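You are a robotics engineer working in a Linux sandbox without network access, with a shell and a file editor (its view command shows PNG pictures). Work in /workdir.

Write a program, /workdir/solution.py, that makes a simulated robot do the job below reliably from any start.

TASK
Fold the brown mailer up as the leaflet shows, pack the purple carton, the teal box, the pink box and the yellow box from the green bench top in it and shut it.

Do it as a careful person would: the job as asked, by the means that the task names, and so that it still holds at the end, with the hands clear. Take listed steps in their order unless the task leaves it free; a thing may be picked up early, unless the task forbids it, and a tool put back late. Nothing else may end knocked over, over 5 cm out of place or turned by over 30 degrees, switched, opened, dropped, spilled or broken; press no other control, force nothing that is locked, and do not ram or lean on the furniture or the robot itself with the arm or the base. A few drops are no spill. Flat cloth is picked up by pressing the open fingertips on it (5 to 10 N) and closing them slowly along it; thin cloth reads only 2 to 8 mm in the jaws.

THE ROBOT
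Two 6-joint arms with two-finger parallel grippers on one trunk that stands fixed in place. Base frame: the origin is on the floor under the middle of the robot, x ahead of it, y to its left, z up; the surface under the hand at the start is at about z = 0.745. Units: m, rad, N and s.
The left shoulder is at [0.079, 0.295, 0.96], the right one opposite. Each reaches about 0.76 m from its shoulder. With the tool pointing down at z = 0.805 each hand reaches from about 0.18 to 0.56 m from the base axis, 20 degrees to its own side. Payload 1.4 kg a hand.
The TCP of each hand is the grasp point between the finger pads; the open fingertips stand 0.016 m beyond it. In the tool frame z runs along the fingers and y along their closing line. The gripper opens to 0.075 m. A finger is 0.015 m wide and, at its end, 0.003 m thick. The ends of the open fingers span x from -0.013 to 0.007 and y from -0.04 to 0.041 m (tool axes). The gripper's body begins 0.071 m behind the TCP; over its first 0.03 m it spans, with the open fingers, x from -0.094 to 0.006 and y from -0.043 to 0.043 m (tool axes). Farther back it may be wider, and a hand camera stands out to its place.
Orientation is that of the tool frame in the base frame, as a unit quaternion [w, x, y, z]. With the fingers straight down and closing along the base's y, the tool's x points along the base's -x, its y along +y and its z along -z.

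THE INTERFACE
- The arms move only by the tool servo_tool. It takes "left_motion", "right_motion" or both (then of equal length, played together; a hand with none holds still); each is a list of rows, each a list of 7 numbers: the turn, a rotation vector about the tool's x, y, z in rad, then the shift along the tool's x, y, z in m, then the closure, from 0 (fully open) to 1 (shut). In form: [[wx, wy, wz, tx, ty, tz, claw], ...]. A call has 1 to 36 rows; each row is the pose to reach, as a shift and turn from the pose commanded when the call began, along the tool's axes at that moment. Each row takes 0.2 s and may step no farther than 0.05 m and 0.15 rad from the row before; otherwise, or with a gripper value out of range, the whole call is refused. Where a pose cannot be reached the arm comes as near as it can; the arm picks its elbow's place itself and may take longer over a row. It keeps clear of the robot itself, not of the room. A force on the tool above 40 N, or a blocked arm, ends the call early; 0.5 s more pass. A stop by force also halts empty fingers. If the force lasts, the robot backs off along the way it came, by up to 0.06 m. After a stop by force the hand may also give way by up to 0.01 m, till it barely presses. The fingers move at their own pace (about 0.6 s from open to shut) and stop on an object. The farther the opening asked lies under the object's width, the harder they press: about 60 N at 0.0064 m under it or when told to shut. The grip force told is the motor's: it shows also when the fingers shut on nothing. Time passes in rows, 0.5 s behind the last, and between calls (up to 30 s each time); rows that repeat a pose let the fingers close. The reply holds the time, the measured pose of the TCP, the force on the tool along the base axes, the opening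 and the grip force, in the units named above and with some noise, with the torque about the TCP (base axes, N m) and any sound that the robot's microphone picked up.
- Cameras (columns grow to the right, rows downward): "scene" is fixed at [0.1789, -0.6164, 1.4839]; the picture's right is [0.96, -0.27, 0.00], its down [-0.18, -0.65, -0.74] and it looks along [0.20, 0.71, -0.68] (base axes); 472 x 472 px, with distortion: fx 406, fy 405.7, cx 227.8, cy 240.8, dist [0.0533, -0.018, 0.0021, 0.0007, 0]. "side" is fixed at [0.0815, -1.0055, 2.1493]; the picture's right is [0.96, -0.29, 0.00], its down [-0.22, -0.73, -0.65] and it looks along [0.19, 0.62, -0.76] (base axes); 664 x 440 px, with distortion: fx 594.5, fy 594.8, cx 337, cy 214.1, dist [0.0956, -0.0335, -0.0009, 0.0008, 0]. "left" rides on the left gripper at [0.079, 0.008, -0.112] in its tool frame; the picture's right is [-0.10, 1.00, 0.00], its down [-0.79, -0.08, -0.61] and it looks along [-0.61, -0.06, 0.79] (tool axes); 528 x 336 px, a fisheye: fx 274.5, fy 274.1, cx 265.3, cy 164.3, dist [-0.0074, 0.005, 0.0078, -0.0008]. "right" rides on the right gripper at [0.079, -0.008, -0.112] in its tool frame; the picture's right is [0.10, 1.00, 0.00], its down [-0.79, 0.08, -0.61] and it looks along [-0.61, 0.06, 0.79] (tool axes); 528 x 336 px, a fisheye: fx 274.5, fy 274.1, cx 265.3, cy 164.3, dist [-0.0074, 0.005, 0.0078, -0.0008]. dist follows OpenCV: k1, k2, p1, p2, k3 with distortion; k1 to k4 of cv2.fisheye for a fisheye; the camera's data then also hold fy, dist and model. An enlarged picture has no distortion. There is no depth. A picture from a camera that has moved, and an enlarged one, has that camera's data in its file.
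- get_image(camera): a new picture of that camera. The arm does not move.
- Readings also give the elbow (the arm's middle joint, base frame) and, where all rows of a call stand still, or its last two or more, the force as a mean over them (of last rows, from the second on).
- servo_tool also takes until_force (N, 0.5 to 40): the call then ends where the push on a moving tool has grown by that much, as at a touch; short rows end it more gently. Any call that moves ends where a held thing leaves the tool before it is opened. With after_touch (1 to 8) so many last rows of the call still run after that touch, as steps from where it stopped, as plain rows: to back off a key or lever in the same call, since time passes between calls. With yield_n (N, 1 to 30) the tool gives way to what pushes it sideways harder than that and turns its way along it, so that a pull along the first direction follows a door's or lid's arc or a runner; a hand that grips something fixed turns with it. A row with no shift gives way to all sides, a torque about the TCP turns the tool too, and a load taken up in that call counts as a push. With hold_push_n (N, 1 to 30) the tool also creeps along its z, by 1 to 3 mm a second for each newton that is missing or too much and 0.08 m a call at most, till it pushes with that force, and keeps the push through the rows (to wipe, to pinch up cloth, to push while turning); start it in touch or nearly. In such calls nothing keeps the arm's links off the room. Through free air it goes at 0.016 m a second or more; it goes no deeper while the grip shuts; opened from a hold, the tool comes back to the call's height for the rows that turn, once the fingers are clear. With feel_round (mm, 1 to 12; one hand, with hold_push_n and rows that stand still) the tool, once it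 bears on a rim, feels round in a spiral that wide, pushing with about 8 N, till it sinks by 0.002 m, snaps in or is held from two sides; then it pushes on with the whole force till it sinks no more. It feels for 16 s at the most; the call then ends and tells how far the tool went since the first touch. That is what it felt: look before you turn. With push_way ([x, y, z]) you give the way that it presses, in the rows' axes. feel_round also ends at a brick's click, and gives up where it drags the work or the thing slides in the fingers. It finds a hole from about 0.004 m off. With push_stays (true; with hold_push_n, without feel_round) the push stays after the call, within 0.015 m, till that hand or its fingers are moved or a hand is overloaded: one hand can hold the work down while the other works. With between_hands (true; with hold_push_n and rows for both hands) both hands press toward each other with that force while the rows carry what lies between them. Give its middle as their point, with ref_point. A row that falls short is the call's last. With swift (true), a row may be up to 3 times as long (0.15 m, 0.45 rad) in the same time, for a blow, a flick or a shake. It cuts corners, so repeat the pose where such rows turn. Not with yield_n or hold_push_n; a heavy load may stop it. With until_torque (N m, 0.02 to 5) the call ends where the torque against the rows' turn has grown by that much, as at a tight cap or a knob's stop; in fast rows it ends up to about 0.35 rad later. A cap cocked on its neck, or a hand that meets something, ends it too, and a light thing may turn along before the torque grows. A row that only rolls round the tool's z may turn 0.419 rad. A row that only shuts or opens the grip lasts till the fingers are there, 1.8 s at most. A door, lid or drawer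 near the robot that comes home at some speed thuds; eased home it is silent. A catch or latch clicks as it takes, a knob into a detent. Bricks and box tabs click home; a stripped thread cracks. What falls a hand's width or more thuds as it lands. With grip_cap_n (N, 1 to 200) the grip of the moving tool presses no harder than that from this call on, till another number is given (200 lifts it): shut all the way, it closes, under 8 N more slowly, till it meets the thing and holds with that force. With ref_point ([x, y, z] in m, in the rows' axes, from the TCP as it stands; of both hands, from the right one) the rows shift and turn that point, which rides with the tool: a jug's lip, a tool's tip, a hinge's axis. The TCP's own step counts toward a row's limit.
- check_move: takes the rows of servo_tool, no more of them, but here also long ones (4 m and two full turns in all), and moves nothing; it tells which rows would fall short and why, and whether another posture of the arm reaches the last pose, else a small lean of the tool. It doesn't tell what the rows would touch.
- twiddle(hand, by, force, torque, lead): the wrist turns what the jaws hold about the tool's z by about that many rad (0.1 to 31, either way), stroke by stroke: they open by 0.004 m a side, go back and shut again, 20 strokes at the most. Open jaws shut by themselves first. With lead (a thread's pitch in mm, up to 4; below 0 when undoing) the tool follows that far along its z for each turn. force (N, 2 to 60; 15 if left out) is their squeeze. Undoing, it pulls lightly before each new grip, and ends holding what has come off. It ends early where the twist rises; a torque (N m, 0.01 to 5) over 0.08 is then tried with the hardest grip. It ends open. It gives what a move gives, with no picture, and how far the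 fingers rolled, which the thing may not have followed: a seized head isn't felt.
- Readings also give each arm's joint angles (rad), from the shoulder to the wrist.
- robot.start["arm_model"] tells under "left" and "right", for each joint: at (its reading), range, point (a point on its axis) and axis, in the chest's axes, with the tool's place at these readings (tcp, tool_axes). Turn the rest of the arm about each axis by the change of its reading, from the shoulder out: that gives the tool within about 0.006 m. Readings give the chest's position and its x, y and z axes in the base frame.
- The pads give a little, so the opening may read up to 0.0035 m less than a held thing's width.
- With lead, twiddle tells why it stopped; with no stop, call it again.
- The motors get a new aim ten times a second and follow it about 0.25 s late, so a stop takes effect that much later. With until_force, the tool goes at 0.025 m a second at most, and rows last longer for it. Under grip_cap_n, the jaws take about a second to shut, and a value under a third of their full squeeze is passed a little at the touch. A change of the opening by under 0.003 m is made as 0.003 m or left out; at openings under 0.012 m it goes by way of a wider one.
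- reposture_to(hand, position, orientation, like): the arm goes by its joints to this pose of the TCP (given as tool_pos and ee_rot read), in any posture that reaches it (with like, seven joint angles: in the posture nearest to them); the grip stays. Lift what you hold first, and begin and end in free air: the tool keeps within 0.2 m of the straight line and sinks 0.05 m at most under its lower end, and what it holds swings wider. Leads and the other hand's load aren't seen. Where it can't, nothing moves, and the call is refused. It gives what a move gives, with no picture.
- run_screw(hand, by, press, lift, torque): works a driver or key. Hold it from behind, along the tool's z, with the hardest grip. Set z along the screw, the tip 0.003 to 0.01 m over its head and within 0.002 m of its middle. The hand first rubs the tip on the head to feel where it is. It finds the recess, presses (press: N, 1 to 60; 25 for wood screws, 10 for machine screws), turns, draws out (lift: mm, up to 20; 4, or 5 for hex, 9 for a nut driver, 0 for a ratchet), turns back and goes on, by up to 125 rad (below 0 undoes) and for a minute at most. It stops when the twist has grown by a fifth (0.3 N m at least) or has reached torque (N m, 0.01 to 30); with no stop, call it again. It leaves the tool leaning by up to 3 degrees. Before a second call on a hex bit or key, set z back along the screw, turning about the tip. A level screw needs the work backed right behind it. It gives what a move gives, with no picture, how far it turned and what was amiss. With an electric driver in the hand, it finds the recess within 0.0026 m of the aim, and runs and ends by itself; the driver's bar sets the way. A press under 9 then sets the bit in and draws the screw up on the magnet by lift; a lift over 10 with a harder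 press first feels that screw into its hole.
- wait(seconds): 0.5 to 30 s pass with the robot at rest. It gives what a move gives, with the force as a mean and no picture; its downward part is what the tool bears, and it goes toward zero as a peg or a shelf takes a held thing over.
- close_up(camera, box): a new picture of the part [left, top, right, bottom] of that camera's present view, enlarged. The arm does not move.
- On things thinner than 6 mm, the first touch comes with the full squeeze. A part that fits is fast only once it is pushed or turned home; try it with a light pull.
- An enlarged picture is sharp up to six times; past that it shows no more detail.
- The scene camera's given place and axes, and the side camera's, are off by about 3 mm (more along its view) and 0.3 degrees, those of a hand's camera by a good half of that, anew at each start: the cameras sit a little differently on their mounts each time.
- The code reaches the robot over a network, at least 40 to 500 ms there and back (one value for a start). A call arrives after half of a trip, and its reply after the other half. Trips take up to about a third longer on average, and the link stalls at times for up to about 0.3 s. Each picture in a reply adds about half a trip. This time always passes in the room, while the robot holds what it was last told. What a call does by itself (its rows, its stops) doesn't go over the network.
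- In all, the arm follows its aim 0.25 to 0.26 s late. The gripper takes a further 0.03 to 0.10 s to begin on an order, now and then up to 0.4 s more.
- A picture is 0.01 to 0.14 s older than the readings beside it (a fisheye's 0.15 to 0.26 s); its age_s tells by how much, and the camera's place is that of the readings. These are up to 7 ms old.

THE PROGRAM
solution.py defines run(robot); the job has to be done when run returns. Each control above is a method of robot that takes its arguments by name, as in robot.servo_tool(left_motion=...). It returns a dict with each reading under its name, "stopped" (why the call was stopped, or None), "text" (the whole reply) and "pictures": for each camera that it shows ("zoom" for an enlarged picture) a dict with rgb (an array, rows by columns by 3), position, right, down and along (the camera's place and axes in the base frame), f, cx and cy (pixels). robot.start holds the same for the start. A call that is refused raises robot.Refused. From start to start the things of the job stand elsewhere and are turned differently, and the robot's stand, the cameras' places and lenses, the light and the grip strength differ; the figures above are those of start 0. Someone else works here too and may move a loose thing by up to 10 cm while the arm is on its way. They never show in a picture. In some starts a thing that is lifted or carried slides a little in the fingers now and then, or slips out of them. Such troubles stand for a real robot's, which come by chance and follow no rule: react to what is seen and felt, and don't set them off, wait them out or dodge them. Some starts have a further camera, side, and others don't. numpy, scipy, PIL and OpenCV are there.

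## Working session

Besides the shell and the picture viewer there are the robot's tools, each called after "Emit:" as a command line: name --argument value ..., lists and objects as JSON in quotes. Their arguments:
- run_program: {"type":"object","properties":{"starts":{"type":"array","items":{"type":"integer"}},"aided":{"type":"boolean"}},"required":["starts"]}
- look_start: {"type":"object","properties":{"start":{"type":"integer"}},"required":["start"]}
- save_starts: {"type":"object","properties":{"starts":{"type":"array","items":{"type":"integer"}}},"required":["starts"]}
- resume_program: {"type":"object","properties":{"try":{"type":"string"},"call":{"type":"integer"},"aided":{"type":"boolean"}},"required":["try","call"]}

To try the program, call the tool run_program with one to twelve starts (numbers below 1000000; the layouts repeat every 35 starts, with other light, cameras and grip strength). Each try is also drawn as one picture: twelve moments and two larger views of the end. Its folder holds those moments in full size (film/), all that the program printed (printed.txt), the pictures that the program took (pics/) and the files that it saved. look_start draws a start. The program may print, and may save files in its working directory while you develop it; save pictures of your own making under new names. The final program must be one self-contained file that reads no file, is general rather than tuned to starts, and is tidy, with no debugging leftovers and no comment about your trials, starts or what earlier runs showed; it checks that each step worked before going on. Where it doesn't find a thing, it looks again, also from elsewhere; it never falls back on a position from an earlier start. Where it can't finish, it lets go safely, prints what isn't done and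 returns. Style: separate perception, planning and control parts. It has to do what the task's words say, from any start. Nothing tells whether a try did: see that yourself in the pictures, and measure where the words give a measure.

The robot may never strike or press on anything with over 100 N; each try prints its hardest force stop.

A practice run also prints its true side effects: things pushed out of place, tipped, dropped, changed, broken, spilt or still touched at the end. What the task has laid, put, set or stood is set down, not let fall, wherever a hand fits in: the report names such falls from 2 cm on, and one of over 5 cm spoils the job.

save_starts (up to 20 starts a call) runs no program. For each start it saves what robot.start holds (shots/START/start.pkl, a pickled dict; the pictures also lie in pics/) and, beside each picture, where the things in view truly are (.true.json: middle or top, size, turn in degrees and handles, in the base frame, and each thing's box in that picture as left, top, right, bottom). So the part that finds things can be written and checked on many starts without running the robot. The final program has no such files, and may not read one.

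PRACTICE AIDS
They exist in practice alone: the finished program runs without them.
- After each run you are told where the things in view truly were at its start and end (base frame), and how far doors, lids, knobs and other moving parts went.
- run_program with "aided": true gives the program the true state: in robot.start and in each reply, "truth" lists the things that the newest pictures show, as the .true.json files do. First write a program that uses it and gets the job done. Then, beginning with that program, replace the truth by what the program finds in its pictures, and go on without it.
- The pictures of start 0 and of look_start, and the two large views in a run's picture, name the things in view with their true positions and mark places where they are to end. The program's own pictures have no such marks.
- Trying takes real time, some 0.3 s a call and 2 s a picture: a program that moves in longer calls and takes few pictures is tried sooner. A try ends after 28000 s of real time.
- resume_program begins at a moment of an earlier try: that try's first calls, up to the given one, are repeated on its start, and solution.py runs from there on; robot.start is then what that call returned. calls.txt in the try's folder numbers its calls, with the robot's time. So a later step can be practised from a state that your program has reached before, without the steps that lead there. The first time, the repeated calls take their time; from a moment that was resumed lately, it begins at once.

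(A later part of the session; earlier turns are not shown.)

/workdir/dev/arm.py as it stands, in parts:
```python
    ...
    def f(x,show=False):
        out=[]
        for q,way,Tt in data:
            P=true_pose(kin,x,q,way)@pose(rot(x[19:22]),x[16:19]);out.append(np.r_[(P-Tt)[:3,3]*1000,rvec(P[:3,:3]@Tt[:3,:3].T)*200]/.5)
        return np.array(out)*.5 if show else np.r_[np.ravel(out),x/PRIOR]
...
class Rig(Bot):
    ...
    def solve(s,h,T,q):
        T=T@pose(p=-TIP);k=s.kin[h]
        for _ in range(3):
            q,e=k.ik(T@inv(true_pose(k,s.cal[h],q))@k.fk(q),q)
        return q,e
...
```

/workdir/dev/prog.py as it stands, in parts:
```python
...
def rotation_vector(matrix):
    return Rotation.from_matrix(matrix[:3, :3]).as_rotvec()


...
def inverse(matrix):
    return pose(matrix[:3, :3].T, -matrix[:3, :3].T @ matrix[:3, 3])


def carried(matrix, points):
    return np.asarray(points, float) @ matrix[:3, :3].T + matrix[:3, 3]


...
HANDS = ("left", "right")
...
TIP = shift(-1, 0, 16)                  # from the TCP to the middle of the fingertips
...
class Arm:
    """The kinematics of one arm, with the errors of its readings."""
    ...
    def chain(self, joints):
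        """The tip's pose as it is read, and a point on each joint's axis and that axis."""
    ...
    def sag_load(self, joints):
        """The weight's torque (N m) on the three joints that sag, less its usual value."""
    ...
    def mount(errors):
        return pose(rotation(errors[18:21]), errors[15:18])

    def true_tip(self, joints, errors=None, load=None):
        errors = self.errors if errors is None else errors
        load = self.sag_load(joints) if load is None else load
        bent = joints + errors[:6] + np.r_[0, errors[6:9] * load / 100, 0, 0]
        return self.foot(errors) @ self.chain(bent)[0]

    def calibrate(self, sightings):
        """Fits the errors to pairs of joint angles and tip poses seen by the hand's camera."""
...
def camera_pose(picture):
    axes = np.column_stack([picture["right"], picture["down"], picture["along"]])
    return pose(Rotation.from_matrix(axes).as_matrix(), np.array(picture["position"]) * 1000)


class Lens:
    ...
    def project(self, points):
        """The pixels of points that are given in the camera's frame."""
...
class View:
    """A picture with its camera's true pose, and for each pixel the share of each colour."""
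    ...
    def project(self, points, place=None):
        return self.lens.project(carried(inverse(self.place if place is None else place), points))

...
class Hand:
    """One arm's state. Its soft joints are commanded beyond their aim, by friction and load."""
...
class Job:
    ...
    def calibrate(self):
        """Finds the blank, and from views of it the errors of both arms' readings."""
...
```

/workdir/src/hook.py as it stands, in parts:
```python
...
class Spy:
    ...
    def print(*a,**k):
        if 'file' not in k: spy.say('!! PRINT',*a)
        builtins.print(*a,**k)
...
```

Emit:
run_program --starts '[24,0,19,21]' --aided true

```text
start 24: the program ran to its end; ended at 226 s after 108 calls; force stops 0; side effects: none; picture: runs/068_start24/film.png
truly, at the start (base frame, m): brown mailer middle [0.458, -0.006, 0.746], turned -87.0 degrees; purple carton middle [0.341, -0.218, 0.759], turned -82.0 degrees; brown mailer inside top [0.462, -0.006, 0.748], turned -87.0 degrees; teal box middle [0.63, -0.205, 0.753], turned -29.0 degrees; pink box middle [0.526, 0.39, 0.753], turned -1.0 degrees; yellow box middle [0.625, 0.235, 0.753], turned 108.0 degrees; brown mailer right front ear middle [0.373, -0.132, 0.746], turned to -0.0 degrees (shut 90.0, open 0.0); brown mailer front wall middle [0.366, -0.011, 0.746], turned to 0.0 degrees (shut 90.0, open 0.0); brown mailer right outer wall middle [0.465, -0.139, 0.746], turned to -0.0 degrees (shut 90.0, open 0.0); brown mailer right wall top middle [0.467, -0.176, 0.746], turned to 0.0 degrees (shut 90.0, open 0.0); brown mailer left front ear middle [0.36, 0.11, 0.746], turned to -0.0 degrees (shut 90.0, open 0.0); brown mailer right inner wall middle [0.469, -0.213, 0.746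], turned to 0.0 degrees (shut 90.0, open 0.0); brown mailer left outer wall middle [0.451, 0.126, 0.746], turned to -0.0 degrees (shut 90.0, open 0.0); brown mailer right back ear middle [0.556, -0.123, 0.746], turned to 0.0 degrees (shut 90.0, open 0.0); brown mailer back wall middle [0.551, -0.001, 0.746], turned to -0.0 degrees (shut 90.0, open 0.0); brown mailer left inner wall middle [0.447, 0.2, 0.746], turned to 0.0 degrees (shut 90.0, open 0.0)
truly, at the end (base frame, m): brown mailer middle [0.461, -0.005, 0.747], turned -87.0 degrees; purple carton middle [0.505, 0.445, 0.759], turned -75.0 degrees; brown mailer inside top [0.465, -0.004, 0.748], turned -87.0 degrees; teal box middle [0.595, 0.443, 0.753], turned -75.0 degrees; pink box middle [0.338, 0.442, 0.753], turned 136.0 degrees; yellow box middle [0.418, 0.44, 0.753], turned 105.0 degrees; brown mailer right front ear middle [0.375, -0.13, 0.747], turned to 0.0 degrees (shut 90.0, open 0.0); brown mailer left inner wall middle [0.451, 0.202, 0.747], turned to -0.0 degrees (shut 90.0, open 0.0); brown mailer right inner wall middle [0.471, -0.211, 0.747], turned to -0.0 degrees (shut 90.0, open 0.0); brown mailer left front ear middle [0.363, 0.112, 0.747], turned to 0.0 degrees (shut 90.0, open 0.0); brown mailer left wall top middle [0.452, 0.165, 0.747], turned to -0.0 degrees (shut 90.0, open 0.0); brown mailer right wall top middle [0.469, -0.174, 0.747], turned to -0.0 degrees (shut 90.0, open 0.0); brown mailer left outer wall middle [0.454, 0.128, 0.747], turned to 0.0 degrees (shut 90.0, open 0.0); brown mailer right outer wall middle [0.467, -0.137, 0.747], turned to 0.0 degrees (shut 90.0, open 0.0); brown mailer front wall middle [0.368, -0.009, 0.746], turned to 0.0 degrees (shut 90.0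, open 0.0); brown mailer left back ear middle [0.546, 0.121, 0.747], turned to 0.0 degrees (shut 90.0, open 0.0)
truly, parts that move: brown mailer right front ear turns from 90 (shut) to 0 (open) degrees: -0 at the start, -0 to -0 on the way, 0 at the end; brown mailer front wall turns from 90 (shut) to 0 (open) degrees: 0 at the start, 0 to 0.1 on the way, 0 at the end; brown mailer right outer wall turns from 90 (shut) to 0 (open) degrees: -0 at the start, -0 to -0 on the way, 0 at the end; brown mailer right wall top turns from 90 (shut) to 0 (open) degrees: 0 at the start, 0 to 0 on the way, -0 at the end; brown mailer left front ear turns from 90 (shut) to 0 (open) degrees: -0 at the start, -0 to -0 on the way, 0 at the end; brown mailer right inner wall turns from 90 (shut) to 0 (open) degrees: 0 at the start, 0 to 0 on the way, -0 at the end; brown mailer left outer wall turns from 90 (shut) to 0 (open) degrees: -0 at the start, -0 to -0 on the way, 0 at the end; brown mailer right back ear turns from 90 (shut) to 0 (open) degrees: 0 at the start, 0 to 0 on the way, -0 at the end

start 0: the program ran to its end; ended at 112 s after 108 calls; force stops 0; side effects: none; picture: runs/068_start0/film.png
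truly, at the start (base frame, m): brown mailer middle [0.436, 0.137, 0.746], turned 158.0 degrees; purple carton middle [0.554, -0.167, 0.759], turned 34.0 degrees; brown mailer inside top [0.435, 0.133, 0.748], turned 158.0 degrees; teal box middle [0.269, -0.225, 0.753], turned 92.0 degrees; pink box middle [0.279, 0.354, 0.753], turned -42.0 degrees; yellow box middle [0.543, 0.309, 0.753], turned 91.0 degrees; brown mailer right lid wing middle [0.262, 0.008, 0.746], turned to 0.0 degrees (shut 90.0, open 0.0); brown mailer tuck flap middle [0.333, -0.115, 0.746], turned to -0.0 degrees (shut 90.0, open 0.0); brown mailer lid middle [0.366, -0.034, 0.746], turned to -0.0 degrees (shut 90.0, open 0.0); brown mailer right outer wall middle [0.314, 0.187, 0.746], turned to -0.0 degrees (shut 90.0, open 0.0); brown mailer right wall top middle [0.279, 0.201, 0.746], turned to 0.0 degrees (shut 90.0, open 0.0); brown mailer right front ear middle [0.359, 0.268, 0.746], turned to -0.0 degrees (shut 90.0, open 0.0); brown mailer right back ear middle [0.289, 0.098, 0.746], turned to 0.0 degrees (shut 90.0, open 0.0); brown mailer right inner wall middle [0.245, 0.215, 0.746], turned to 0.0 degrees (shut 90.0, open 0.0); brown mailer back wall middle [0.401, 0.051, 0.746], turned to -0.0 degrees (shut 90.0, open 0.0); brown mailer front wall middle [0.471, 0.223, 0.746], turned to 0.0 degrees (shut 90.0, open 0.0)
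truly, at the end (base frame, m): brown mailer middle [0.436, 0.137, 0.746], turned 158.0 degrees; purple carton middle [0.554, -0.167, 0.759], turned 34.0 degrees; brown mailer inside top [0.435, 0.133, 0.748], turned 158.0 degrees; teal box middle [0.269, -0.225, 0.753], turned 92.0 degrees; pink box middle [0.279, 0.354, 0.753], turned -42.0 degrees; yellow box middle [0.543, 0.309, 0.753], turned 91.0 degrees; brown mailer right front ear middle [0.359, 0.268, 0.746], turned to -0.0 degrees (shut 90.0, open 0.0); brown mailer right wall top middle [0.279, 0.201, 0.746], turned to 0.0 degrees (shut 90.0, open 0.0); brown mailer right inner wall middle [0.245, 0.215, 0.746], turned to 0.0 degrees (shut 90.0, open 0.0); brown mailer right outer wall middle [0.314, 0.187, 0.746], turned to -0.0 degrees (shut 90.0, open 0.0); brown mailer tuck flap middle [0.333, -0.115, 0.746], turned to -0.0 degrees (shut 90.0, open 0.0); brown mailer right back ear middle [0.289, 0.098, 0.746], turned to 0.0 degrees (shut 90.0, open 0.0); brown mailer front wall middle [0.471, 0.223, 0.746], turned to 0.0 degrees (shut 90.0, open 0.0); brown mailer back wall middle [0.401, 0.051, 0.746], turned to -0.0 degrees (shut 90.0, open 0.0); brown mailer lid middle [0.366, -0.034, 0.746], turned to -0.0 degrees (shut 90.0, open 0.0); brown mailer left lid wing middle [0.47, -0.077, 0.746], turned to 0.0 degrees (shut 90.0, open 0.0)
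truly, parts that move: brown mailer right lid wing turns from 90 (shut) to 0 (open) degrees: 0 at the start, 0 to 0 on the way, 0 at the end; brown mailer tuck flap turns from 90 (shut) to 0 (open) degrees: -0 at the start, -0 to -0 on the way, -0 at the end; brown mailer lid turns from 90 (shut) to 0 (open) degrees: -0 at the start, -0 to -0 on the way, -0 at the end; brown mailer right outer wall turns from 90 (shut) to 0 (open) degrees: -0 at the start, -0 to -0 on the way, -0 at the end; brown mailer right wall top turns from 90 (shut) to 0 (open) degrees: 0 at the start, 0 to 0 on the way, 0 at the end; brown mailer right front ear turns from 90 (shut) to 0 (open) degrees: -0 at the start, -0 to -0 on the way, -0 at the end; brown mailer right back ear turns from 90 (shut) to 0 (open) degrees: 0 at the start, 0 to 0 on the way, 0 at the end; brown mailer right inner wall turns from 90 (shut) to 0 (open) degrees: 0 at the start, 0 to 0 on the way, 0 at the end
Stopped in find the mailer and the boxes: the flat mailer was not found

start 19: the program ran to its end; ended at 198 s after 122 calls; force stops 0; side effects: none; picture: runs/068_start19/film.png
truly, at the start (base frame, m): brown mailer middle [0.434, -0.046, 0.746], turned -60.0 degrees; purple carton middle [0.734, -0.324, 0.759], turned -156.0 degrees; brown mailer inside top [0.438, -0.044, 0.748], turned -60.0 degrees; teal box middle [0.646, -0.239, 0.753], turned -98.0 degrees; pink box middle [0.555, 0.272, 0.753], turned -33.0 degrees; yellow box middle [0.373, 0.295, 0.753], turned 22.0 degrees; brown mailer left wall top middle [0.35, 0.102, 0.746], turned to 0.0 degrees (shut 90.0, open 0.0); brown mailer left inner wall middle [0.332, 0.133, 0.746], turned to 0.0 degrees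 (shut 90.0, open 0.0); brown mailer left outer wall middle [0.368, 0.069, 0.746], turned to -0.0 degrees (shut 90.0, open 0.0); brown mailer left front ear middle [0.294, 0.014, 0.746], turned to -0.0 degrees (shut 90.0, open 0.0); brown mailer left back ear middle [0.453, 0.105, 0.746], turned to 0.0 degrees (shut 90.0, open 0.0); brown mailer front wall middle [0.354, -0.092, 0.746], turned to 0.0 degrees (shut 90.0, open 0.0); brown mailer right front ear middle [0.415, -0.197, 0.746], turned to -0.0 degrees (shut 90.0, open 0.0); brown mailer back wall middle [0.515, 0.001, 0.746], turned to -0.0 degrees (shut 90.0, open 0.0); brown mailer left lid wing middle [0.539, 0.143, 0.746], turned to 0.0 degrees (shut 90.0, open 0.0); brown mailer right outer wall middle [0.5, -0.161, 0.746], turned to -0.0 degrees (shut 90.0, open 0.0)
truly, at the end (base frame, m): brown mailer middle [0.434, -0.046, 0.746], turned -60.0 degrees; purple carton middle [0.734, -0.324, 0.759], turned -156.0 degrees; brown mailer inside top [0.438, -0.044, 0.748], turned -60.0 degrees; teal box middle [0.646, -0.239, 0.753], turned -98.0 degrees; pink box middle [0.555, 0.272, 0.753], turned -33.0 degrees; yellow box middle [0.363, 0.349, 0.753], turned 23.0 degrees; brown mailer right front ear middle [0.415, -0.197, 0.746], turned to -0.0 degrees (shut 90.0, open 0.0); brown mailer left inner wall middle [0.332, 0.133, 0.746], turned to 0.0 degrees (shut 90.0, open 0.0); brown mailer left wall top middle [0.35, 0.102, 0.746], turned to 0.0 degrees (shut 90.0, open 0.0); brown mailer front wall middle [0.354, -0.092, 0.746], turned to 0.0 degrees (shut 90.0, open 0.0); brown mailer left outer wall middle [0.368, 0.069, 0.746], turned to -0.0 degrees (shut 90.0, open 0.0); brown mailer left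 back ear middle [0.453, 0.105, 0.746], turned to 0.0 degrees (shut 90.0, open 0.0); brown mailer right outer wall middle [0.5, -0.161, 0.746], turned to -0.0 degrees (shut 90.0, open 0.0); brown mailer right wall top middle [0.519, -0.193, 0.746], turned to 0.0 degrees (shut 90.0, open 0.0); brown mailer right inner wall middle [0.537, -0.225, 0.746], turned to 0.0 degrees (shut 90.0, open 0.0); brown mailer left front ear middle [0.294, 0.014, 0.746], turned to -0.0 degrees (shut 90.0, open 0.0)
truly, parts that move: brown mailer left wall top turns from 90 (shut) to 0 (open) degrees: 0 at the start, 0 to 0 on the way, 0 at the end; brown mailer left inner wall turns from 90 (shut) to 0 (open) degrees: 0 at the start, 0 to 0 on the way, 0 at the end; brown mailer left outer wall turns from 90 (shut) to 0 (open) degrees: -0 at the start, -0 to -0 on the way, -0 at the end; brown mailer left front ear turns from 90 (shut) to 0 (open) degrees: -0 at the start, -0 to -0 on the way, -0 at the end; brown mailer left back ear turns from 90 (shut) to 0 (open) degrees: 0 at the start, 0 to 0 on the way, 0 at the end; brown mailer front wall turns from 90 (shut) to 0 (open) degrees: 0 at the start, 0 to 0 on the way, 0 at the end; brown mailer right front ear turns from 90 (shut) to 0 (open) degrees: -0 at the start, -0 to -0 on the way, -0 at the end; brown mailer back wall turns from 90 (shut) to 0 (open) degrees: -0 at the start, -0 to -0 on the way, -0 at the end
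Trying again: the yellow box is not in the jaws.
Trying again: the yellow box is not in the jaws.
Trying again: the yellow box is not in the jaws.
Trying again: the yellow box is not in the jaws.
Trying again: the yellow box is not in the jaws.
Trying again: the yellow box is not in the jaws.
Stopped in clear the boxes out of the way: the yellow box could not be moved

start 21: the program ran to its end; ended at 111 s after 108 calls; force stops 0; side effects: none; picture: runs/068_start21/film.png
truly, at the start (base frame, m): brown mailer middle [0.319, -0.107, 0.746], turned -91.0 degrees; purple carton middle [0.205, -0.401, 0.759], turned -131.0 degrees; brown mailer inside top [0.323, -0.108, 0.748], turned -91.0 degrees; teal box middle [0.469, -0.407, 0.753], turned -118.0 degrees; pink box middle [0.418, 0.184, 0.753], turned -13.0 degrees; yellow box middle [0.531, 0.131, 0.753], turned 114.0 degrees; brown mailer right wall top middle [0.316, -0.277, 0.746], turned to 0.0 degrees (shut 90.0, open 0.0); brown mailer right outer wall middle [0.317, -0.24, 0.746], turned to -0.0 degrees (shut 90.0, open 0.0); brown mailer left wall top middle [0.323, 0.062, 0.746], turned to 0.0 degrees (shut 90.0, open 0.0); brown mailer left outer wall middle [0.322, 0.025, 0.746], turned to -0.0 degrees (shut 90.0, open 0.0); brown mailer right inner wall middle [0.315, -0.314, 0.746], turned to 0.0 degrees (shut 90.0, open 0.0); brown mailer left front ear middle [0.23, 0.016, 0.746], turned to -0.0 degrees (shut 90.0, open 0.0); brown mailer left inner wall middle [0.323, 0.099, 0.746], turned to 0.0 degrees (shut 90.0, open 0.0); brown mailer right front ear middle [0.225, -0.227, 0.746], turned to -0.0 degrees (shut 90.0, open 0.0); brown mailer right back ear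 middle [0.409, -0.231, 0.746], turned to 0.0 degrees (shut 90.0, open 0.0); brown mailer left back ear middle [0.413, 0.012, 0.746], turned to 0.0 degrees (shut 90.0, open 0.0)
truly, at the end (base frame, m): brown mailer middle [0.319, -0.107, 0.746], turned -91.0 degrees; purple carton middle [0.205, -0.401, 0.759], turned -131.0 degrees; brown mailer inside top [0.323, -0.108, 0.748], turned -91.0 degrees; teal box middle [0.469, -0.407, 0.753], turned -118.0 degrees; pink box middle [0.418, 0.184, 0.753], turned -13.0 degrees; yellow box middle [0.531, 0.131, 0.753], turned 114.0 degrees; brown mailer right wall top middle [0.316, -0.277, 0.746], turned to 0.0 degrees (shut 90.0, open 0.0); brown mailer right outer wall middle [0.317, -0.24, 0.746], turned to -0.0 degrees (shut 90.0, open 0.0); brown mailer right inner wall middle [0.315, -0.314, 0.746], turned to 0.0 degrees (shut 90.0, open 0.0); brown mailer right front ear middle [0.225, -0.227, 0.746], turned to -0.0 degrees (shut 90.0, open 0.0); brown mailer right back ear middle [0.409, -0.231, 0.746], turned to 0.0 degrees (shut 90.0, open 0.0); brown mailer left inner wall middle [0.323, 0.099, 0.746], turned to 0.0 degrees (shut 90.0, open 0.0); brown mailer front wall middle [0.227, -0.106, 0.746], turned to 0.0 degrees (shut 90.0, open 0.0); brown mailer back wall middle [0.412, -0.109, 0.746], turned to -0.0 degrees (shut 90.0, open 0.0); brown mailer left wall top middle [0.323, 0.062, 0.746], turned to 0.0 degrees (shut 90.0, open 0.0); brown mailer right lid wing middle [0.502, -0.223, 0.746], turned to 0.0 degrees (shut 90.0, open 0.0)
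truly, parts that move: brown mailer right wall top turns from 90 (shut) to 0 (open) degrees: 0 at the start, 0 to 0 on the way, 0 at the end; brown mailer right outer wall turns from 90 (shut) to 0 (open) degrees: -0 at the start, -0 to -0 on the way, -0 at the end; brown mailer left wall top turns from 90 (shut) to 0 (open) degrees: 0 at the start, 0 to 0 on the way, 0 at the end; brown mailer left outer wall turns from 90 (shut) to 0 (open) degrees: -0 at the start, -0 to -0 on the way, -0 at the end; brown mailer right inner wall turns from 90 (shut) to 0 (open) degrees: 0 at the start, 0 to 0 on the way, 0 at the end; brown mailer left front ear turns from 90 (shut) to 0 (open) degrees: -0 at the start, -0 to -0 on the way, -0 at the end; brown mailer left inner wall turns from 90 (shut) to 0 (open) degrees: 0 at the start, 0 to 0 on the way, 0 at the end; brown mailer right front ear turns from 90 (shut) to 0 (open) degrees: -0 at the start, -0 to -0 on the way, -0 at the end
Stopped in find the mailer and the boxes: the flat mailer was not found
```

```bash
cd /workdir; for n in 24 19 0 21; do echo "--- $n"; grep -E "LOOK|CAL|ARM|BENCH|BOX|!!" runs/068_start$n/log.txt | cut -c1-260 | head -24;  grep CAM runs/068_start$n/log.txt | head -22 | cut -d' ' -f4- | tr '\n' ' '; echo; done
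```

```text
--- 24
#5 3s LOOK calibrate d(2.0 -0.1 -0.5)  mis 0.054 0.1s 
#25 37s ARM -1 (0.5 0.5 0.9 1.2 1.7 1.1 1.8)
#26 37s ARM 1 (1.0 1.7 0.9 1.3 1.7 0.9 0.9)
#28 42s ARM -1 (0.7 0.5 1.1 1.0 1.5 1.1 2.0 2.1)
#29 42s ARM 1 (1.3 1.7 1.1 1.4 1.3 0.9 1.1 1.2)
#31 47s ARM -1 (0.8 0.4 1.1 1.0 1.5 1.2 2.0 2.0 0.3)
#32 47s ARM 1 (1.3 1.7 1.2 1.2 1.4 0.8 1.1 1.3 1.0)
#34 51s ARM -1 (1.1 0.5 1.2 1.1 1.5 1.2 2.1 2.0 0.4 1.4)
#35 51s ARM 1 (1.5 1.9 1.3 1.4 1.4 0.9 1.2 1.3 1.2 2.2)
#35 51s ARM -1 (1.1 0.5 1.2 1.1 1.5 1.2 2.1 2.0 0.4 1.5)
#35 51s ARM -1 (1.1 0.5 1.2 1.1 1.5 1.2 2.1 2.0 0.4 1.5)
#35 51s ARM 1 (1.5 1.9 1.3 1.4 1.4 0.9 1.2 1.3 1.2 2.3)
#35 51s ARM 1 (1.5 1.9 1.3 1.4 1.4 0.9 1.2 1.3 1.2 2.3)
#35 51s CAL True (1.7 -20.2 -0.2) (0.1 -0.4 1.3 -0.1 -0.8 0.2 1.9 1.1 2.2 -0.5 0.2 0.2 1.3 -2.3 0.1 -0.4 0.2 0.2 0.8 0.2 -0.0) (-0.4 -0.1 0.6 1.4 -0.6 -0.1 1.1 1.2 2.1 0.7 -0.2 -0.5 0.0 -1.0 -0.1 0.5 -0.4 0.2 -0.9 0.5 0.0)
#47 67s BENCH (270 765 590)
#50 72s LOOK calibrate_fixed_cameras d(0.3 -1.5 -0.0)  mis 0.003 0.0s 
#53 77s BOX purple True (318 -220 7) d(-2.6 1.3 -0.8) 
#53 77s BOX teal False   !! OFF
#53 77s BOX pink True (506 386 88) d(-1.0 1.5 -1.3) 
#53 77s BOX yellow False   !! OFF
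#55 86s BOX pink True (506 388 -91) d(0.7 1.5 0.2) 
#64 108s BOX yellow True (607 230 17) d(-0.3 2.2 -0.8) 
#74 132s BOX purple True (318 -220 8) d(-2.1 1.2 0.2) 
#82 154s BOX purple True (366 13 -60) d(1.3 -0.2 0.2) 
(5.8 1.3) (11.9 7.3) (4.8 0.1) (7.6 0.4) (1.4 0.5) (2.7 0.5) (2.3 0.2) (2.5 0.3) (2.7 0.3) (3.3 0.4) (0.7 0.3) (0.8 0.3) (2.6 0.3) (1.2 0.3) (2.3 0.3) (1.2 0.3) (0.3 0.1) (1.3 0.3) (1.3 0.4) (2.9 0.4) (23.7 0.4) (23.9 0.4) 
--- 19
#5 2s LOOK calibrate d(-7.7 -2.5 1.0)  mis 0.065 0.1s 
#25 26s ARM -1 (1.7 1.5 1.2 0.6 1.2 1.4 1.0)
#26 26s ARM 1 (0.8 1.7 1.4 0.6 2.1 0.8 0.7)
#28 30s ARM -1 (1.7 1.4 1.1 0.7 1.2 1.6 0.9 1.1)
#29 30s ARM 1 (0.9 1.7 1.4 0.6 2.1 0.9 0.7 1.4)
#31 34s ARM -1 (1.7 1.5 1.1 0.6 1.2 1.6 0.9 1.1 1.2)
#32 34s ARM 1 (0.9 1.7 1.4 0.6 2.1 0.9 0.7 1.5 0.6)
#34 37s ARM -1 (1.9 1.6 1.1 0.6 1.0 1.7 0.8 1.0 1.3 1.3)
#35 37s ARM 1 (0.6 1.8 1.4 0.7 2.1 0.9 0.9 1.5 0.6 1.2)
#35 37s ARM -1 (1.9 1.6 1.1 0.6 1.0 1.7 0.8 1.0 1.3 1.3)
#35 37s ARM -1 (1.9 1.6 1.1 0.6 1.0 1.7 0.8 1.0 1.3 1.3)
#35 37s ARM 1 (0.6 1.8 1.4 0.7 2.1 0.9 0.9 1.5 0.6 1.2)
#35 37s ARM 1 (0.6 1.8 1.4 0.7 2.1 0.9 0.9 1.5 0.6 1.2)
#35 37s CAL True (-1.8 6.2 0.1) (0.0 -0.4 0.8 -0.8 0.6 0.4 1.6 0.8 1.2 -0.3 0.1 0.1 1.4 -0.7 0.1 -1.3 -1.0 1.1 1.0 -0.4 0.0) (-0.1 -0.3 0.7 -0.5 -0.8 0.3 1.3 0.8 1.9 0.2 -0.0 0.3 -0.6 -0.9 0.0 0.1 1.2 0.9 -1.7 -0.0 -0.1)
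#47 48s BENCH (295 790 500)
#50 52s LOOK calibrate_fixed_cameras d(-1.5 -2.6 0.2)  mis 0.003 0.0s 
#53 56s BOX purple True (740 -316 -65) d(-1.7 1.9 0.9) 
#53 56s BOX teal False   !! OFF
#53 56s BOX pink True (557 277 58) d(-0.9 1.6 0.9) 
#53 56s BOX yellow False   !! OFF
#55 62s BOX yellow True (375 297 113) d(-1.6 2.8 0.9) 
#58 72s !! PRINT Trying again: the yellow box is not in the jaws.
#64 83s BOX yellow True (364 354 114) d(1.2 2.7 0.9) 
#66 86s BOX yellow True (364 352 114) d(-0.2 3.2 0.4) 
(22.2 3.9) (8.4 2.3) (4.0 0.8) (3.6 0.8) (2.5 0.8) (1.3 0.3) (1.9 0.2) (1.4 0.2) (2.5 0.5) (4.4 0.6) (1.3 0.4) (0.8 0.3) (1.6 0.2) (1.5 0.1) (1.3 0.2) (1.5 0.3) (0.5 0.4) (0.8 0.1) (1.0 0.4) (1.4 0.2) (7.3 0.6) (7.0 0.4) 
--- 0
#5 2s LOOK calibrate d(3.0 7.9 1.0)  mis 0.046 0.1s 
#25 24s ARM -1 (1.4 3.3 1.8 1.0 2.0 1.9 3.5)
#26 24s ARM 1 (0.8 1.5 1.2 1.1 1.6 1.1 0.9)
#28 28s ARM -1 (1.5 3.3 1.9 1.1 1.9 2.2 3.7 2.3)
#29 28s ARM 1 (1.1 1.2 1.4 1.1 1.7 1.5 0.9 2.0)
#31 31s ARM -1 (1.3 3.5 1.9 1.2 2.0 2.3 3.6 2.3 2.2)
#32 31s ARM 1 (1.1 1.2 1.3 1.2 1.8 1.6 0.9 2.0 1.4)
#34 34s ARM -1 (1.6 3.5 1.8 1.2 2.0 2.4 3.6 2.1 2.3 2.2)
#35 34s ARM 1 (1.0 1.3 1.2 1.3 1.9 1.6 0.9 2.0 1.5 1.5)
#35 34s ARM -1 (1.6 3.5 1.8 1.2 2.0 2.4 3.6 2.1 2.3 2.2)
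#35 34s ARM -1 (1.6 3.5 1.8 1.2 2.0 2.4 3.6 2.1 2.3 2.2)
#35 34s ARM 1 (1.0 1.3 1.2 1.3 1.9 1.6 0.9 2.0 1.5 1.5)
#35 34s ARM 1 (1.0 1.3 1.2 1.3 1.9 1.6 0.9 2.0 1.5 1.5)
#35 34s CAL False (5.1 -3.6 0.1) (0.0 -0.0 0.0 0.0 0.0 0.0 0.0 0.0 0.0 -0.0 -0.0 -0.0 -0.0 0.0 -0.0 0.0 0.0 -0.0 0.0 0.0 -0.0) (-0.0 -0.3 0.5 -0.2 -1.0 -0.2 1.9 1.6 2.0 0.1 0.1 -0.2 -1.1 -0.8 -0.1 -0.9 0.3 0.7 -1.4 -1.2 -0.0)
#40 38s LOOK calibrate d(-1.1 5.0 -0.1)  mis 0.038 0.1s 
#60 60s ARM -1 (1.3 2.6 1.5 1.2 2.4 2.5 3.1)
#61 60s ARM 1 (1.0 1.6 1.1 0.7 1.7 0.9 1.3)
#63 64s ARM -1 (1.3 2.6 1.5 1.2 2.5 2.7 3.3 2.3)
#64 64s ARM 1 (1.2 1.5 1.1 0.8 1.8 1.1 1.2 1.9)
#66 67s ARM -1 (1.2 2.7 1.6 1.4 2.5 2.7 3.1 2.3 2.5)
#67 67s ARM 1 (1.3 1.5 1.1 0.8 1.7 1.0 1.2 2.0 1.5)
#69 70s ARM -1 (1.3 2.7 1.5 1.4 2.5 2.8 3.2 2.3 2.6 1.6)
#70 70s ARM 1 (1.2 1.5 1.1 0.8 1.7 1.0 1.2 2.0 1.5 0.9)
#70 70s ARM -1 (1.3 2.7 1.5 1.4 2.5 2.8 3.2 2.3 2.6 1.6)
(17.5 4.6) (9.9 2.5) (5.1 1.3) (5.5 0.5) (1.9 0.8) (2.5 0.5) (0.9 0.4) (1.8 0.3) (2.5 0.7) (3.5 0.2) (1.1 0.5) (2.3 0.3) (5.1 0.9) (2.4 0.2) (3.7 0.7) (1.9 0.6) (3.2 0.6) (1.6 0.3) (0.5 0.7) (1.8 0.3) (10.9 3.8) (5.1 0.1) 
--- 21
#5 2s LOOK calibrate d(5.2 2.6 0.0)  mis 0.016 0.1s 
#25 24s ARM -1 (3.0 3.9 4.8 1.6 6.4 3.5 4.8)
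#26 24s ARM 1 (1.5 1.5 1.1 0.9 2.0 1.3 0.9)
#28 28s ARM -1 (2.8 4.3 4.7 1.5 6.3 3.7 5.3 3.8)
#29 28s ARM 1 (1.5 1.7 1.1 0.9 2.0 1.3 1.1 1.5)
#31 31s ARM -1 (3.4 4.5 4.8 1.8 6.8 3.7 4.4 4.0 6.3)
#32 31s ARM 1 (1.6 1.7 1.2 0.9 2.0 1.4 1.0 1.5 0.8)
#34 33s ARM -1 (3.4 5.1 5.1 1.7 7.1 4.2 4.6 3.5 6.8 6.9)
#35 33s ARM 1 (1.3 1.7 1.1 1.0 2.1 1.4 1.1 1.7 0.9 1.2)
#35 33s ARM -1 (3.4 5.1 5.1 1.7 7.1 4.2 4.6 3.5 6.8 6.9)
#35 33s ARM -1 (3.4 5.1 5.1 1.7 7.1 4.2 4.6 3.5 6.8 6.9)
#35 33s ARM 1 (1.3 1.7 1.1 1.0 2.1 1.4 1.1 1.6 0.9 1.2)
#35 33s ARM 1 (1.3 1.7 1.1 1.0 2.1 1.4 1.1 1.6 0.9 1.2)
#35 33s CAL False (-3.6 -5.3 -0.0) (-0.0 -0.0 0.0 0.0 0.0 -0.0 0.0 0.0 0.0 0.0 -0.0 -0.0 0.0 0.0 -0.0 -0.0 0.0 -0.0 -0.0 -0.0 0.0) (-0.0 0.1 0.2 -0.1 -1.0 0.7 1.6 0.5 2.0 -0.2 -0.1 0.0 -1.0 -1.5 -0.1 0.3 0.6 -0.3 -0.6 -2.1 0.0)
#40 37s LOOK calibrate d(7.3 7.5 -0.4)  mis 0.022 0.1s 
#60 59s ARM -1 (4.0 2.7 3.9 1.2 6.5 4.1 5.5)
#61 59s ARM 1 (1.5 2.2 1.1 0.7 2.1 1.5 1.2)
#63 63s ARM -1 (3.6 3.0 3.9 1.2 6.4 4.6 6.1 4.3)
#64 63s ARM 1 (1.6 2.3 1.1 0.6 2.1 1.5 1.3 1.4)
#66 66s ARM -1 (4.0 3.2 4.0 1.6 6.9 4.7 5.3 4.4 5.6)
#67 66s ARM 1 (1.6 2.3 1.3 0.7 2.1 1.5 1.3 1.5 1.0)
#69 69s ARM -1 (4.1 3.5 4.3 1.2 7.0 5.1 5.5 4.0 6.0 5.3)
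#70 69s ARM 1 (1.3 2.3 1.2 0.6 2.2 1.6 1.5 1.5 1.1 1.3)
#70 69s ARM -1 (4.1 3.5 4.2 1.2 7.0 5.1 5.5 4.1 6.0 5.3)
(7.3 2.3) (5.8 2.1) (8.9 1.9) (2.8 0.8) (5.2 1.7) (4.3 0.3) (3.5 0.2) (1.7 0.5) (6.1 1.9) (5.2 0.5) (3.9 1.0) (1.5 0.3) (6.2 1.6) (2.8 0.2) (5.8 1.0) (2.0 0.3) (3.2 1.8) (0.6 0.2) (3.1 2.1) (1.6 0.2) (8.2 2.4) (8.9 0.5) 
```

```bash
cd /workdir; cat > tools/lk.py <<'E'
import sys,pickle; sys.path.insert(0,'/workdir/dev')
from prog import *
np.set_printoptions(precision=1,suppress=True,linewidth=220)
def pic(p): return {**p,'rgb':cv2.imdecode(p['png'],1)}
def views(l): return [View(pic(p),place,tint) for p,place,tint in l['views']]
def load(run): return pickle.load(open(f'/workdir/runs/{run}/looks.pkl','rb'))
def first(run): return pickle.load(open(f'/workdir/runs/{run}/states.pkl','rb'))[0]
def draw(v,pts,counts=None,col=(255,0,0),im=None,place=None):
    im=v.rgb.copy() if im is None else im;q=np.int32(np.clip(v.project(pts,place),-3000,3000)*16)
    if counts is None:
        for a in q: cv2.circle(im,tuple(a),12,col,-1,cv2.LINE_AA,4)
    else:
        for o in np.split(q,np.cumsum(counts)[:-1]): cv2.polylines(im,[o],True,col,1,cv2.LINE_AA,4)
    return im
def sheet(ims,cols=3,w=520,h=340,out='/workdir/v/a.png'):
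    T=[]
    for im in ims:
        k=min(w/im.shape[1],h/im.shape[0]);r=cv2.resize(im,None,fx=k,fy=k,interpolation=cv2.INTER_AREA)[:h,:w];c=np.zeros((h,w,3),np.uint8);c[:r.shape[0],:r.shape[1]]=r;T.append(c)
    T+=[T[0]*0]*(-len(T)%cols)
    import os
    if os.path.exists(out): os.remove(out)
    cv2.imwrite(out,np.vstack([np.hstack(T[i:i+cols]) for i in range(0,len(T),cols)])[...,::-1])
E
cat > tools/c1.py <<'E'
from lk import *
from arm import Kin
def sightings(run):
    L=[l for l in load(run) if l['kind']=='camera' and l['views'][0][0].get('model')=='fisheye'];S=first(run);out={h:[] for h in HANDS}
    F=pickle.load(open(f'/workdir/runs/{run}/fric.pkl','rb'))
    for i,l in enumerate(L):
        h=HANDS[i%2];hand=Hand(h,S);seat=inverse(hand.tcp@TIP)@camera_pose(S['pictures'][h]);p=l['views'][0][0];tip=camera_pose(p)@inverse(seat)
        c=[f for f in F if f[0]==h and f[5]=='calibrate'];c=[f for k,f in enumerate(c) if k%11];f=c[i//2]
        if l['out'] is not None: out[h].append(dict(q=f[3],lag=f[2],way=f[1],read=tip,seen=l['true']@inverse(l['offset'])@np.eye(4) if 0 else L[0]['blank']@inverse(l['blank'])@l['out']@inverse(seat),blank=l['blank']))
    return S,out
if __name__=='__main__':
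    run=sys.argv[1];S,out=sightings(run)
    for h in HANDS:
        a=Arm(h,S);D=out[h][:10]
        pairs=[(d['q']-.078*d['lag'],d['seen']) for d in D];a.calibrate(pairs);print(h,a.errors/Arm.ERROR_SIZES)
        for d,(q,seen) in zip(out[h],[(d['q']-.078*d['lag'],d['seen']) for d in out[h]][:10]):
            T=a.true_tip(q)@a.mount(a.errors);m=inverse(T)@seen;_,P,Ax=a.chain(q)
            Jm=np.vstack([np.cross(Ax,T[:3,3]-P).T,200*Ax.T]);e=np.r_[(seen-T)[:3,3],200*T[:3,:3]@rotation_vector(m)]
            print((d['q']*57.3).round(),'lag',(d['lag']*1000).round(),'miss',np.r_[m[:3,3],200*rotation_vector(m)],'dq',(np.linalg.solve(Jm,e)*1000).round())
E
cd tools; python3 c1.py 068_start21;  python3 c1.py 068_start0 | head -11
```

```text
left [-0.0671 -0.3155  0.9501  0.2361  0.4604 -1.0733  2.2862  1.3515  5.6127  0.8052 -0.6809 -0.9758  0.718   0.3174  0.022  -1.1498  1.0874 -1.873  -0.1565
 -1.9861  0.0102]
[ 15. -10. 111.  62.  70. -50.] lag [ -9. -22.  18. -25. -24. -27.] miss [ 1.285  -2.0459 -0.9581 -0.1872  0.1369 -1.8385] dq [-0. -9.  6.  3.  1.  9.]
[30. 25. 88. 66. 89. 32.] lag [  8.  26. -29.  27.  18.  25.] miss [-0.2472 -0.18   -0.742   2.1208 -1.1794  3.6438] dq [ -2.  -8.   8. -10.  -7. -20.]
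[ 25.  21. 112.  17.  71. -48.] lag [ -7.  21.  18. -32. -24. -23.] miss [ 1.3042  0.2633 -0.3761 -0.3527  2.4222 -3.6377] dq [ 1.  3. -8. 11. 12. 17.]
[ 21.   8. 129.  27.  57. -59.] lag [ -9. -23.   7.  29. -23. -19.] miss [ 0.26    0.5249  0.8915 -0.445   0.8787 -0.5503] dq [ 3.  3. -1. -4.  6.  6.]
[ 42.  23. 109.  23. 107.  -0.] lag [  3.  25. -26.  30.  23.  21.] miss [-4.5398  0.6464  0.8962  2.9763 -2.4302  2.2411] dq [ -8.   2.  -7.  -8. -19. -21.]
[ 36.  23. 102.  53.  89.  44.] lag [-10. -29.   8.  21. -22.  19.] miss [-1.3258 -0.0569  0.7398  0.007  -2.4553  2.5771] dq [  3.  -3.   6. -12.   8. -11.]
[ 20.   4. 125.  10.  84.  24.] lag [ -1. -24.  11. -35. -20. -19.] miss [ 1.7187  0.571  -1.2358 -1.636   3.3323 -0.6216] dq [  1.   3. -14.  29.   2.   2.]
[ 38.  25. 107.  47.  99. -28.] lag [  6.  20. -17.  21.  22. -22.] miss [ 1.4336  0.8555  1.308   0.9692 -1.2755 -2.022 ] dq [-9. -4.  9. -9. -7.  1.]
[ 21.  15. 118.  17.  56.  -3.] lag [ -2. -28.  16. -36. -19.  25.] miss [ 3.4795 -0.9997  0.0951 -1.7444  4.1383  2.0329] dq [  9.   0.  -7.  26.  15. -14.]
[ 13. -13. 110.  64.  68. -49.] lag [ -1.  -8. -20.  26.  25. -23.] miss [-3.5128  0.5575 -0.7737 -1.7733 -4.3955 -1.8206] dq [ -2. -11.   6. -17. -12.  15.]
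right [-0.3437  0.1164  0.3432 -0.1174 -1.0001  0.6905  1.6943  0.0843  1.457   0.3815 -0.5722  0.2586 -1.0029 -2.6542  0.0694  0.7515  1.1874 -0.1679 -1.5044
 -1.5057 -0.0248]
[ 22.  -9. 110.  59.  72. -44.] lag [ -9. -18.  13. -19. -23. -18.] miss [-0.753   0.0828 -0.481  -0.6226  0.3145 -0.6054] dq [ 1.  4. -7.  6. -1. -3.]
[18. 19. 97. 65. 92. 17.] lag [-10.  15. -16.  17.  16.  20.] miss [ 0.2022  1.2813 -0.3622  0.4507 -0.7148  0.432 ] dq [ 5. -2.  1. -1.  3.  7.]
[ 11.  18. 117.  21.  67. -66.] lag [ -8.  21.  12. -17. -21. -20.] miss [-0.3859  0.4844  0.4544 -0.482  -0.0879 -0.2553] dq [ 1.  1. -1.  1. -1. -1.]
[  5.   8. 130.  39.  57. -82.] lag [ -9. -15.   6.  24. -18. -20.] miss [-0.5959  0.3541  0.1126  0.0256 -0.1221 -0.587 ] dq [ 2. -3.  2. -1. -0. -0.]
[ 30.  15. 122.  17. 105. -15.] lag [  7.  31. -35.  32.  25.  22.] miss [ 1.1687 -1.1317  0.5051 -0.2235  0.5905  0.3011] dq [-5.  1.  0.  1. -2. -2.]
[ 23.  17. 112.  51.  91.  27.] lag [-10. -24.   9.  23. -21.  17.] miss [-0.5179  0.0137  0.2465  0.3925 -0.2083 -0.0688] dq [ 1.  2. -2. -0.  2.  0.]
[  5.   3. 128.  12.  78.   7.] lag [ -5. -23.  18. -28. -21. -14.] miss [ 0.6902  0.0628 -0.3296 -0.473  -0.7486 -0.3622] dq [-1. -5.  8. -7. -2. -1.]
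[ 25.  19. 119.  42. 101. -46.] lag [  7.  19.  15.  16.  23. -13.] miss [-0.4319 -0.3195  1.2152  0.1727 -0.2229  0.7265] dq [-1.  4.  0. -5. -0.  3.]
[  7.  15. 119.  28.  53. -23.] lag [ -7. -24.  14. -27. -23.  20.] miss [-0.2173  0.0978  0.128  -0.2468 -0.628   0.0774] dq [-1. -1.  2. -4. -3.  1.]
[ 23.  -8. 109.  60.  74. -44.] lag [  3. -14. -23.  30.  21. -21.] miss [ 0.9346 -0.7772 -1.5027  0.3795  1.2004  0.3313] dq [-2.  2. -6.  9.  5. -2.]
left [ 0.1435 -0.4051  0.4257  0.1368  1.6448  0.8986  0.8568  1.3787  3.3088 -0.0093 -0.8969 -0.3535 -0.7094  1.1453  0.4185  0.4176  0.0642 -0.6559  0.2969
  0.1808 -0.0715]
[ 15. -10. 111.  62.  70. -50.] lag [ -9. -19.  13. -15. -22. -19.] miss [ 1.0399 -0.699  -0.2309 -0.1865  0.6716 -0.4552] dq [ 1. -3.  3.  2.  3.  2.]
[ 9. 33. 76. 70. 87.  6.] lag [ -3.  23. -24.  22.  24.  17.] miss [-0.6272 -0.5797  1.2424  0.7625 -1.3075  2.0088] dq [  1.  -3.   9. -12.  -3.  -9.]
[  3.  32.  94.  33.  60. -76.] lag [ -7.  24. -22. -17. -21. -17.] miss [-0.4544  1.0507 -0.3177 -0.148   0.2409 -0.7575] dq [ 0.  2. -7.  4.  2.  4.]
[ -5.  25. 107.  51.  53. -95.] lag [  0. -34.  12.  18. -19. -14.] miss [-0.0801  0.855   0.5149  0.1355  0.1305 -0.2563] dq [ 1.  4. -4. -0.  1.  3.]
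[ 18.  25. 109.  18.  95. -27.] lag [  2.  23. -20.  20.  24.  19.] miss [-0.5591  0.5684  0.0862  0.9974  0.6646  0.5851] dq [ -2.   5. -11.  11.  -4.  -4.]
[11. 29. 94. 57. 87. 14.] lag [ -2.  24. -25.  21. -21.  14.] miss [-1.0818  0.2195  0.924  -0.0779 -0.9208  1.5177] dq [ 0.  1.  1. -6.  2. -7.]
[ -4.  19. 107.  18.  69.  -1.] lag [ -1. -32.   9. -19. -28. -17.] miss [ 1.8554 -0.621  -2.0044 -1.2837  1.1608 -0.9316] dq [ 2. -8.  4.  9.  8.  5.]
[ 13.  28. 104.  43.  97. -59.] lag [  4.  20.   9. -17.  23. -18.] miss [ 0.8311  0.0429  0.738   0.9246 -0.7139 -1.1187] dq [-5.  1. -0.  0. -6.  1.]
[ -2.  31.  94.  42.  47. -34.] lag [ -4.  22.  13. -23. -29.  14.] miss [-0.1025 -1.0844 -0.3686 -0.6868  1.2232  0.1173] dq [ 4. -2. -3.  6.  7.  2.]
```

```bash
cd /workdir/tools; cat > c2.py <<'E'
from c1 import *
np.set_printoptions(precision=1,suppress=True,linewidth=220)
def fit(a,D,mode):
    ne={'none':1,'joint':6,'jointlin':6,'one':1,'two':2,'way':6,'onelin':1,'oneway':1}[mode];loads=[a.sag_load(d['q']) for d in D]
    def links(d,x):
        s=np.clip(d['lag']/[.004,.012,.01,.012,.012,.012],-1,1)
        if 'lin' in mode: s=d['lag']/.02
        if 'way' in mode: s=d['way']
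        p={'none':0*x,'two':np.repeat(x,3)}.get(mode,x)
        return d['q']-p*s/1000-(.078*d['lag'] if mode=='none' else 0)
    def res(x):
        R=[]
        for d,l in zip(D,loads):
            m=inverse(d['seen'])@a.true_tip(links(d,x[21:]),x[:21],l)@a.mount(x[:21]);R.append(np.r_[m[:3,3],200*cv2.Rodrigues(m[:3,:3])[0].ravel()])
        return np.array(R)
    sc=np.r_[Arm.ERROR_SIZES,[10]*ne]
    x=least_squares(lambda x:np.r_[res(x).ravel()*2,x/sc],np.zeros(21+ne),x_scale=sc,method='lm').x
    return x,np.sqrt((res(x)**2).sum(1).mean())
if __name__=='__main__':
  for run in sys.argv[1:]:
    S,out=sightings(run)
    for h in HANDS:
        a=Arm(h,S);D=out[h][:10];o=[]
        for mode in ('none','one','onelin','oneway','two','joint'):
            x,r=fit(a,D,mode);o.append(f'{mode} {r:.2f} {x[21:].round(0)}')
        print(run,h,' | '.join(o),'sag',(x[6:9]*10).round(1),'foot',x[9:12].round())
E
python3 c2.py 068_start21 068_start0 068_start19 068_start24
```

```text
068_start21 left none 4.65 [0.] | one 4.51 [6.] | onelin 3.40 [8.] | oneway 4.61 [5.] | two 2.51 [ 2. 13.] | joint 2.21 [ 2.  4.  1. 14.  9. 14.] sag [ 1.4 -1.4  1.4] foot [12. -8. -2.]
068_start21 right none 1.41 [0.] | one 1.23 [2.] | onelin 1.39 [1.] | oneway 1.22 [2.] | two 1.19 [2. 1.] | joint 1.01 [ 4.  0.  1.  1.  1. -0.] sag [0.2 0.1 1. ] foot [ 4. -9. -1.]
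068_start0 left none 2.08 [0.] | one 2.01 [3.] | onelin 1.94 [3.] | oneway 2.03 [3.] | two 1.62 [1. 5.] | joint 1.55 [2. 2. 0. 4. 5. 5.] sag [0.6 0.5 2.6] foot [  0. -13.  -1.]
068_start0 right none 1.52 [0.] | one 1.21 [2.] | onelin 1.40 [1.] | oneway 1.19 [2.] | two 1.13 [2. 1.] | joint 1.00 [3. 1. 0. 1. 1. 0.] sag [0.6 0.5 0.8] foot [ -0. -11.  -2.]
068_start19 left none 0.95 [0.] | one 0.73 [2.] | onelin 0.91 [1.] | oneway 0.75 [2.] | two 0.73 [2. 2.] | joint 0.68 [3. 1. 2. 2. 3. 2.] sag [0.5 0.2 0.9] foot [-16.   2.   0.]
068_start19 right none 2.03 [0.] | one 1.71 [1.] | onelin 1.71 [-1.] | oneway 1.70 [1.] | two 1.46 [ 2. -1.] | joint 1.03 [ 5. -0.  0. -1.  1. -4.] sag [0.  0.5 1.4] foot [-6. -1.  1.]
068_start24 left none 1.85 [0.] | one 1.58 [1.] | onelin 1.71 [0.] | oneway 1.59 [1.] | two 1.31 [ 3. -0.] | joint 1.06 [ 4.  1.  2.  1. -0. -2.] sag [ 0.3 -0.2  0.9] foot [ 9.  3. -2.]
068_start24 right none 1.86 [0.] | one 1.67 [1.] | onelin 1.78 [0.] | oneway 1.64 [1.] | two 1.31 [ 3. -1.] | joint 0.82 [ 5.  2.  1.  0. -1. -2.] sag [0.2 0.5 0.7] foot [27. -1. -6.]
```

```bash
cd /workdir/tools; python3 - <<'E'
from c2 import *
S,out=sightings('068_start21');a=Arm('left',S);D=out['left'];print(len(D))
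x,r=fit(a,D,'joint');print(r,x[21:],x[:21]/Arm.ERROR_SIZES)
for d in D[:20]:
    q=d['q'];T=a.true_tip(q,x[:21])@a.mount(x[:21]);m=inverse(T)@d['seen'];_,P,Ax=a.chain(q)
    Jm=np.vstack([np.cross(Ax,T[:3,3]-P).T,200*Ax.T]);e=np.r_[(d['seen']-T)[:3,3],200*T[:3,:3]@rotation_vector(m)]
    tip=a.chain(q)[0];c=carried(tip,(-43,0,-116));g=np.array([np.cross(Ax[i],c-P[i])@(0,0,-9.81*.9)/1000 for i in (3,4,5)])
    print((q*57.3).round(),'lag',(d['lag']*1000).round(),'dq',(np.linalg.solve(Jm,e)*1000).round(),'g',(g*10).round())
E
```

```text
30
2.255927196715758 [ 2.   3.8  1.1 12.9  8.9 13.7] [-0.1 -0.3  0.8  0.4  0.2 -1.1  3.2 -2.9  4.7  0.8 -0.6 -0.7  1.2 -0.1 -0.  -0.6  1.2 -0.7 -1.5 -1.5  0. ]
[ 15. -10. 111.  62.  70. -50.] lag [ -9. -22.  18. -25. -24. -27.] dq [ 1. -1.  3.  4.  5. 15.] g [3. 2. 0.]
[30. 25. 88. 66. 89. 32.] lag [  8.  26. -29.  27.  18.  25.] dq [ -3.  -6.   5. -17.  -7. -19.] g [ 0.  0. -0.]
[ 25.  21. 112.  17.  71. -48.] lag [ -7.  21.  18. -32. -24. -23.] dq [ 2. -0. -6. 12. 16. 23.] g [6. 2. 0.]
[ 21.   8. 129.  27.  57. -59.] lag [ -9. -23.   7.  29. -23. -19.] dq [ 3.  7. -3. -6.  9.  9.] g [3. 3. 0.]
[ 42.  23. 109.  23. 107.  -0.] lag [  3.  25. -26.  30.  23.  21.] dq [ -4.  -1.  -5. -12. -19. -16.] g [ 5. -2.  0.]
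[ 36.  23. 102.  53.  89.  44.] lag [-10. -29.   8.  21. -22.  19.] dq [  3.   1.   1. -19.  11.  -9.] g [ 0.  0. -0.]
[ 20.   4. 125.  10.  84.  24.] lag [ -1. -24.  11. -35. -20. -19.] dq [ 1.  1. -4. 24.  7.  9.] g [8. 0. 0.]
[ 38.  25. 107.  47.  99. -28.] lag [  6.  20. -17.  21.  22. -22.] dq [-5. -0. -0. -9. -9. 10.] g [ 0. -1.  0.]
[ 21.  15. 118.  17.  56.  -3.] lag [ -2. -28.  16. -36. -19.  25.] dq [  6.   2.  -4.  22.  16. -14.] g [6. 3. 0.]
[ 13. -13. 110.  64.  68. -49.] lag [ -1.  -8. -20.  26.  25. -23.] dq [ -2.  -4.   7. -20. -12.  20.] g [4. 2. 0.]
[ 15. -10. 111.  62.  70. -50.] lag [ -4. -20.  15. -23. -22. -24.] dq [-1. -2.  5.  2.  6. 18.] g [3. 2. 0.]
[30. 25. 87. 66. 89. 32.] lag [ 10.  14. -12.  18.  19.  23.] dq [ -3.  -7.   5. -13.  -6. -11.] g [ 0.  0. -0.]
[ 25.  21. 113.  16.  71. -48.] lag [-10.  23.  11. -24. -28. -29.] dq [ 2.  0. -9. 15. 12. 20.] g [6. 2. 0.]
[ 22.   8. 130.  26.  57. -58.] lag [ -9. -22.   9.  21. -27. -16.] dq [ 5.  7. -4. -7.  8. 10.] g [3. 3. 0.]
[ 42.  24. 108.  23. 107.   0.] lag [  6.  22. -17.  27.  28.  23.] dq [ -4.  -1.  -6. -11. -18. -17.] g [ 5. -2.  0.]
[ 36.  24. 102.  53.  89.  45.] lag [ -8. -35.  17.  17. -22.  17.] dq [  3.   2.   1. -20.  10. -15.] g [ 0.  0. -0.]
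[ 21.   5. 125.  10.  85.  25.] lag [ -9. -28.  24. -37. -24. -28.] dq [ 2.  2. -4. 29.  8.  7.] g [8. 0. 0.]
[ 38.  25. 107.  47.  99. -28.] lag [  7.  20. -20.  24.  24. -19.] dq [ -4.   0.  -0. -11.  -9.  11.] g [ 0. -1.  0.]
[ 21.  15. 118.  17.  57.  -3.] lag [ -6. -27.  14. -34. -20.  23.] dq [  5.   1.  -2.  19.  15. -12.] g [6. 3. 0.]
[ 14. -13. 110.  63.  69. -48.] lag [ -5. -11. -19.  30.  22. -26.] dq [ -2.  -3.   7. -16. -11.  14.] g [4. 2. 0.]
```

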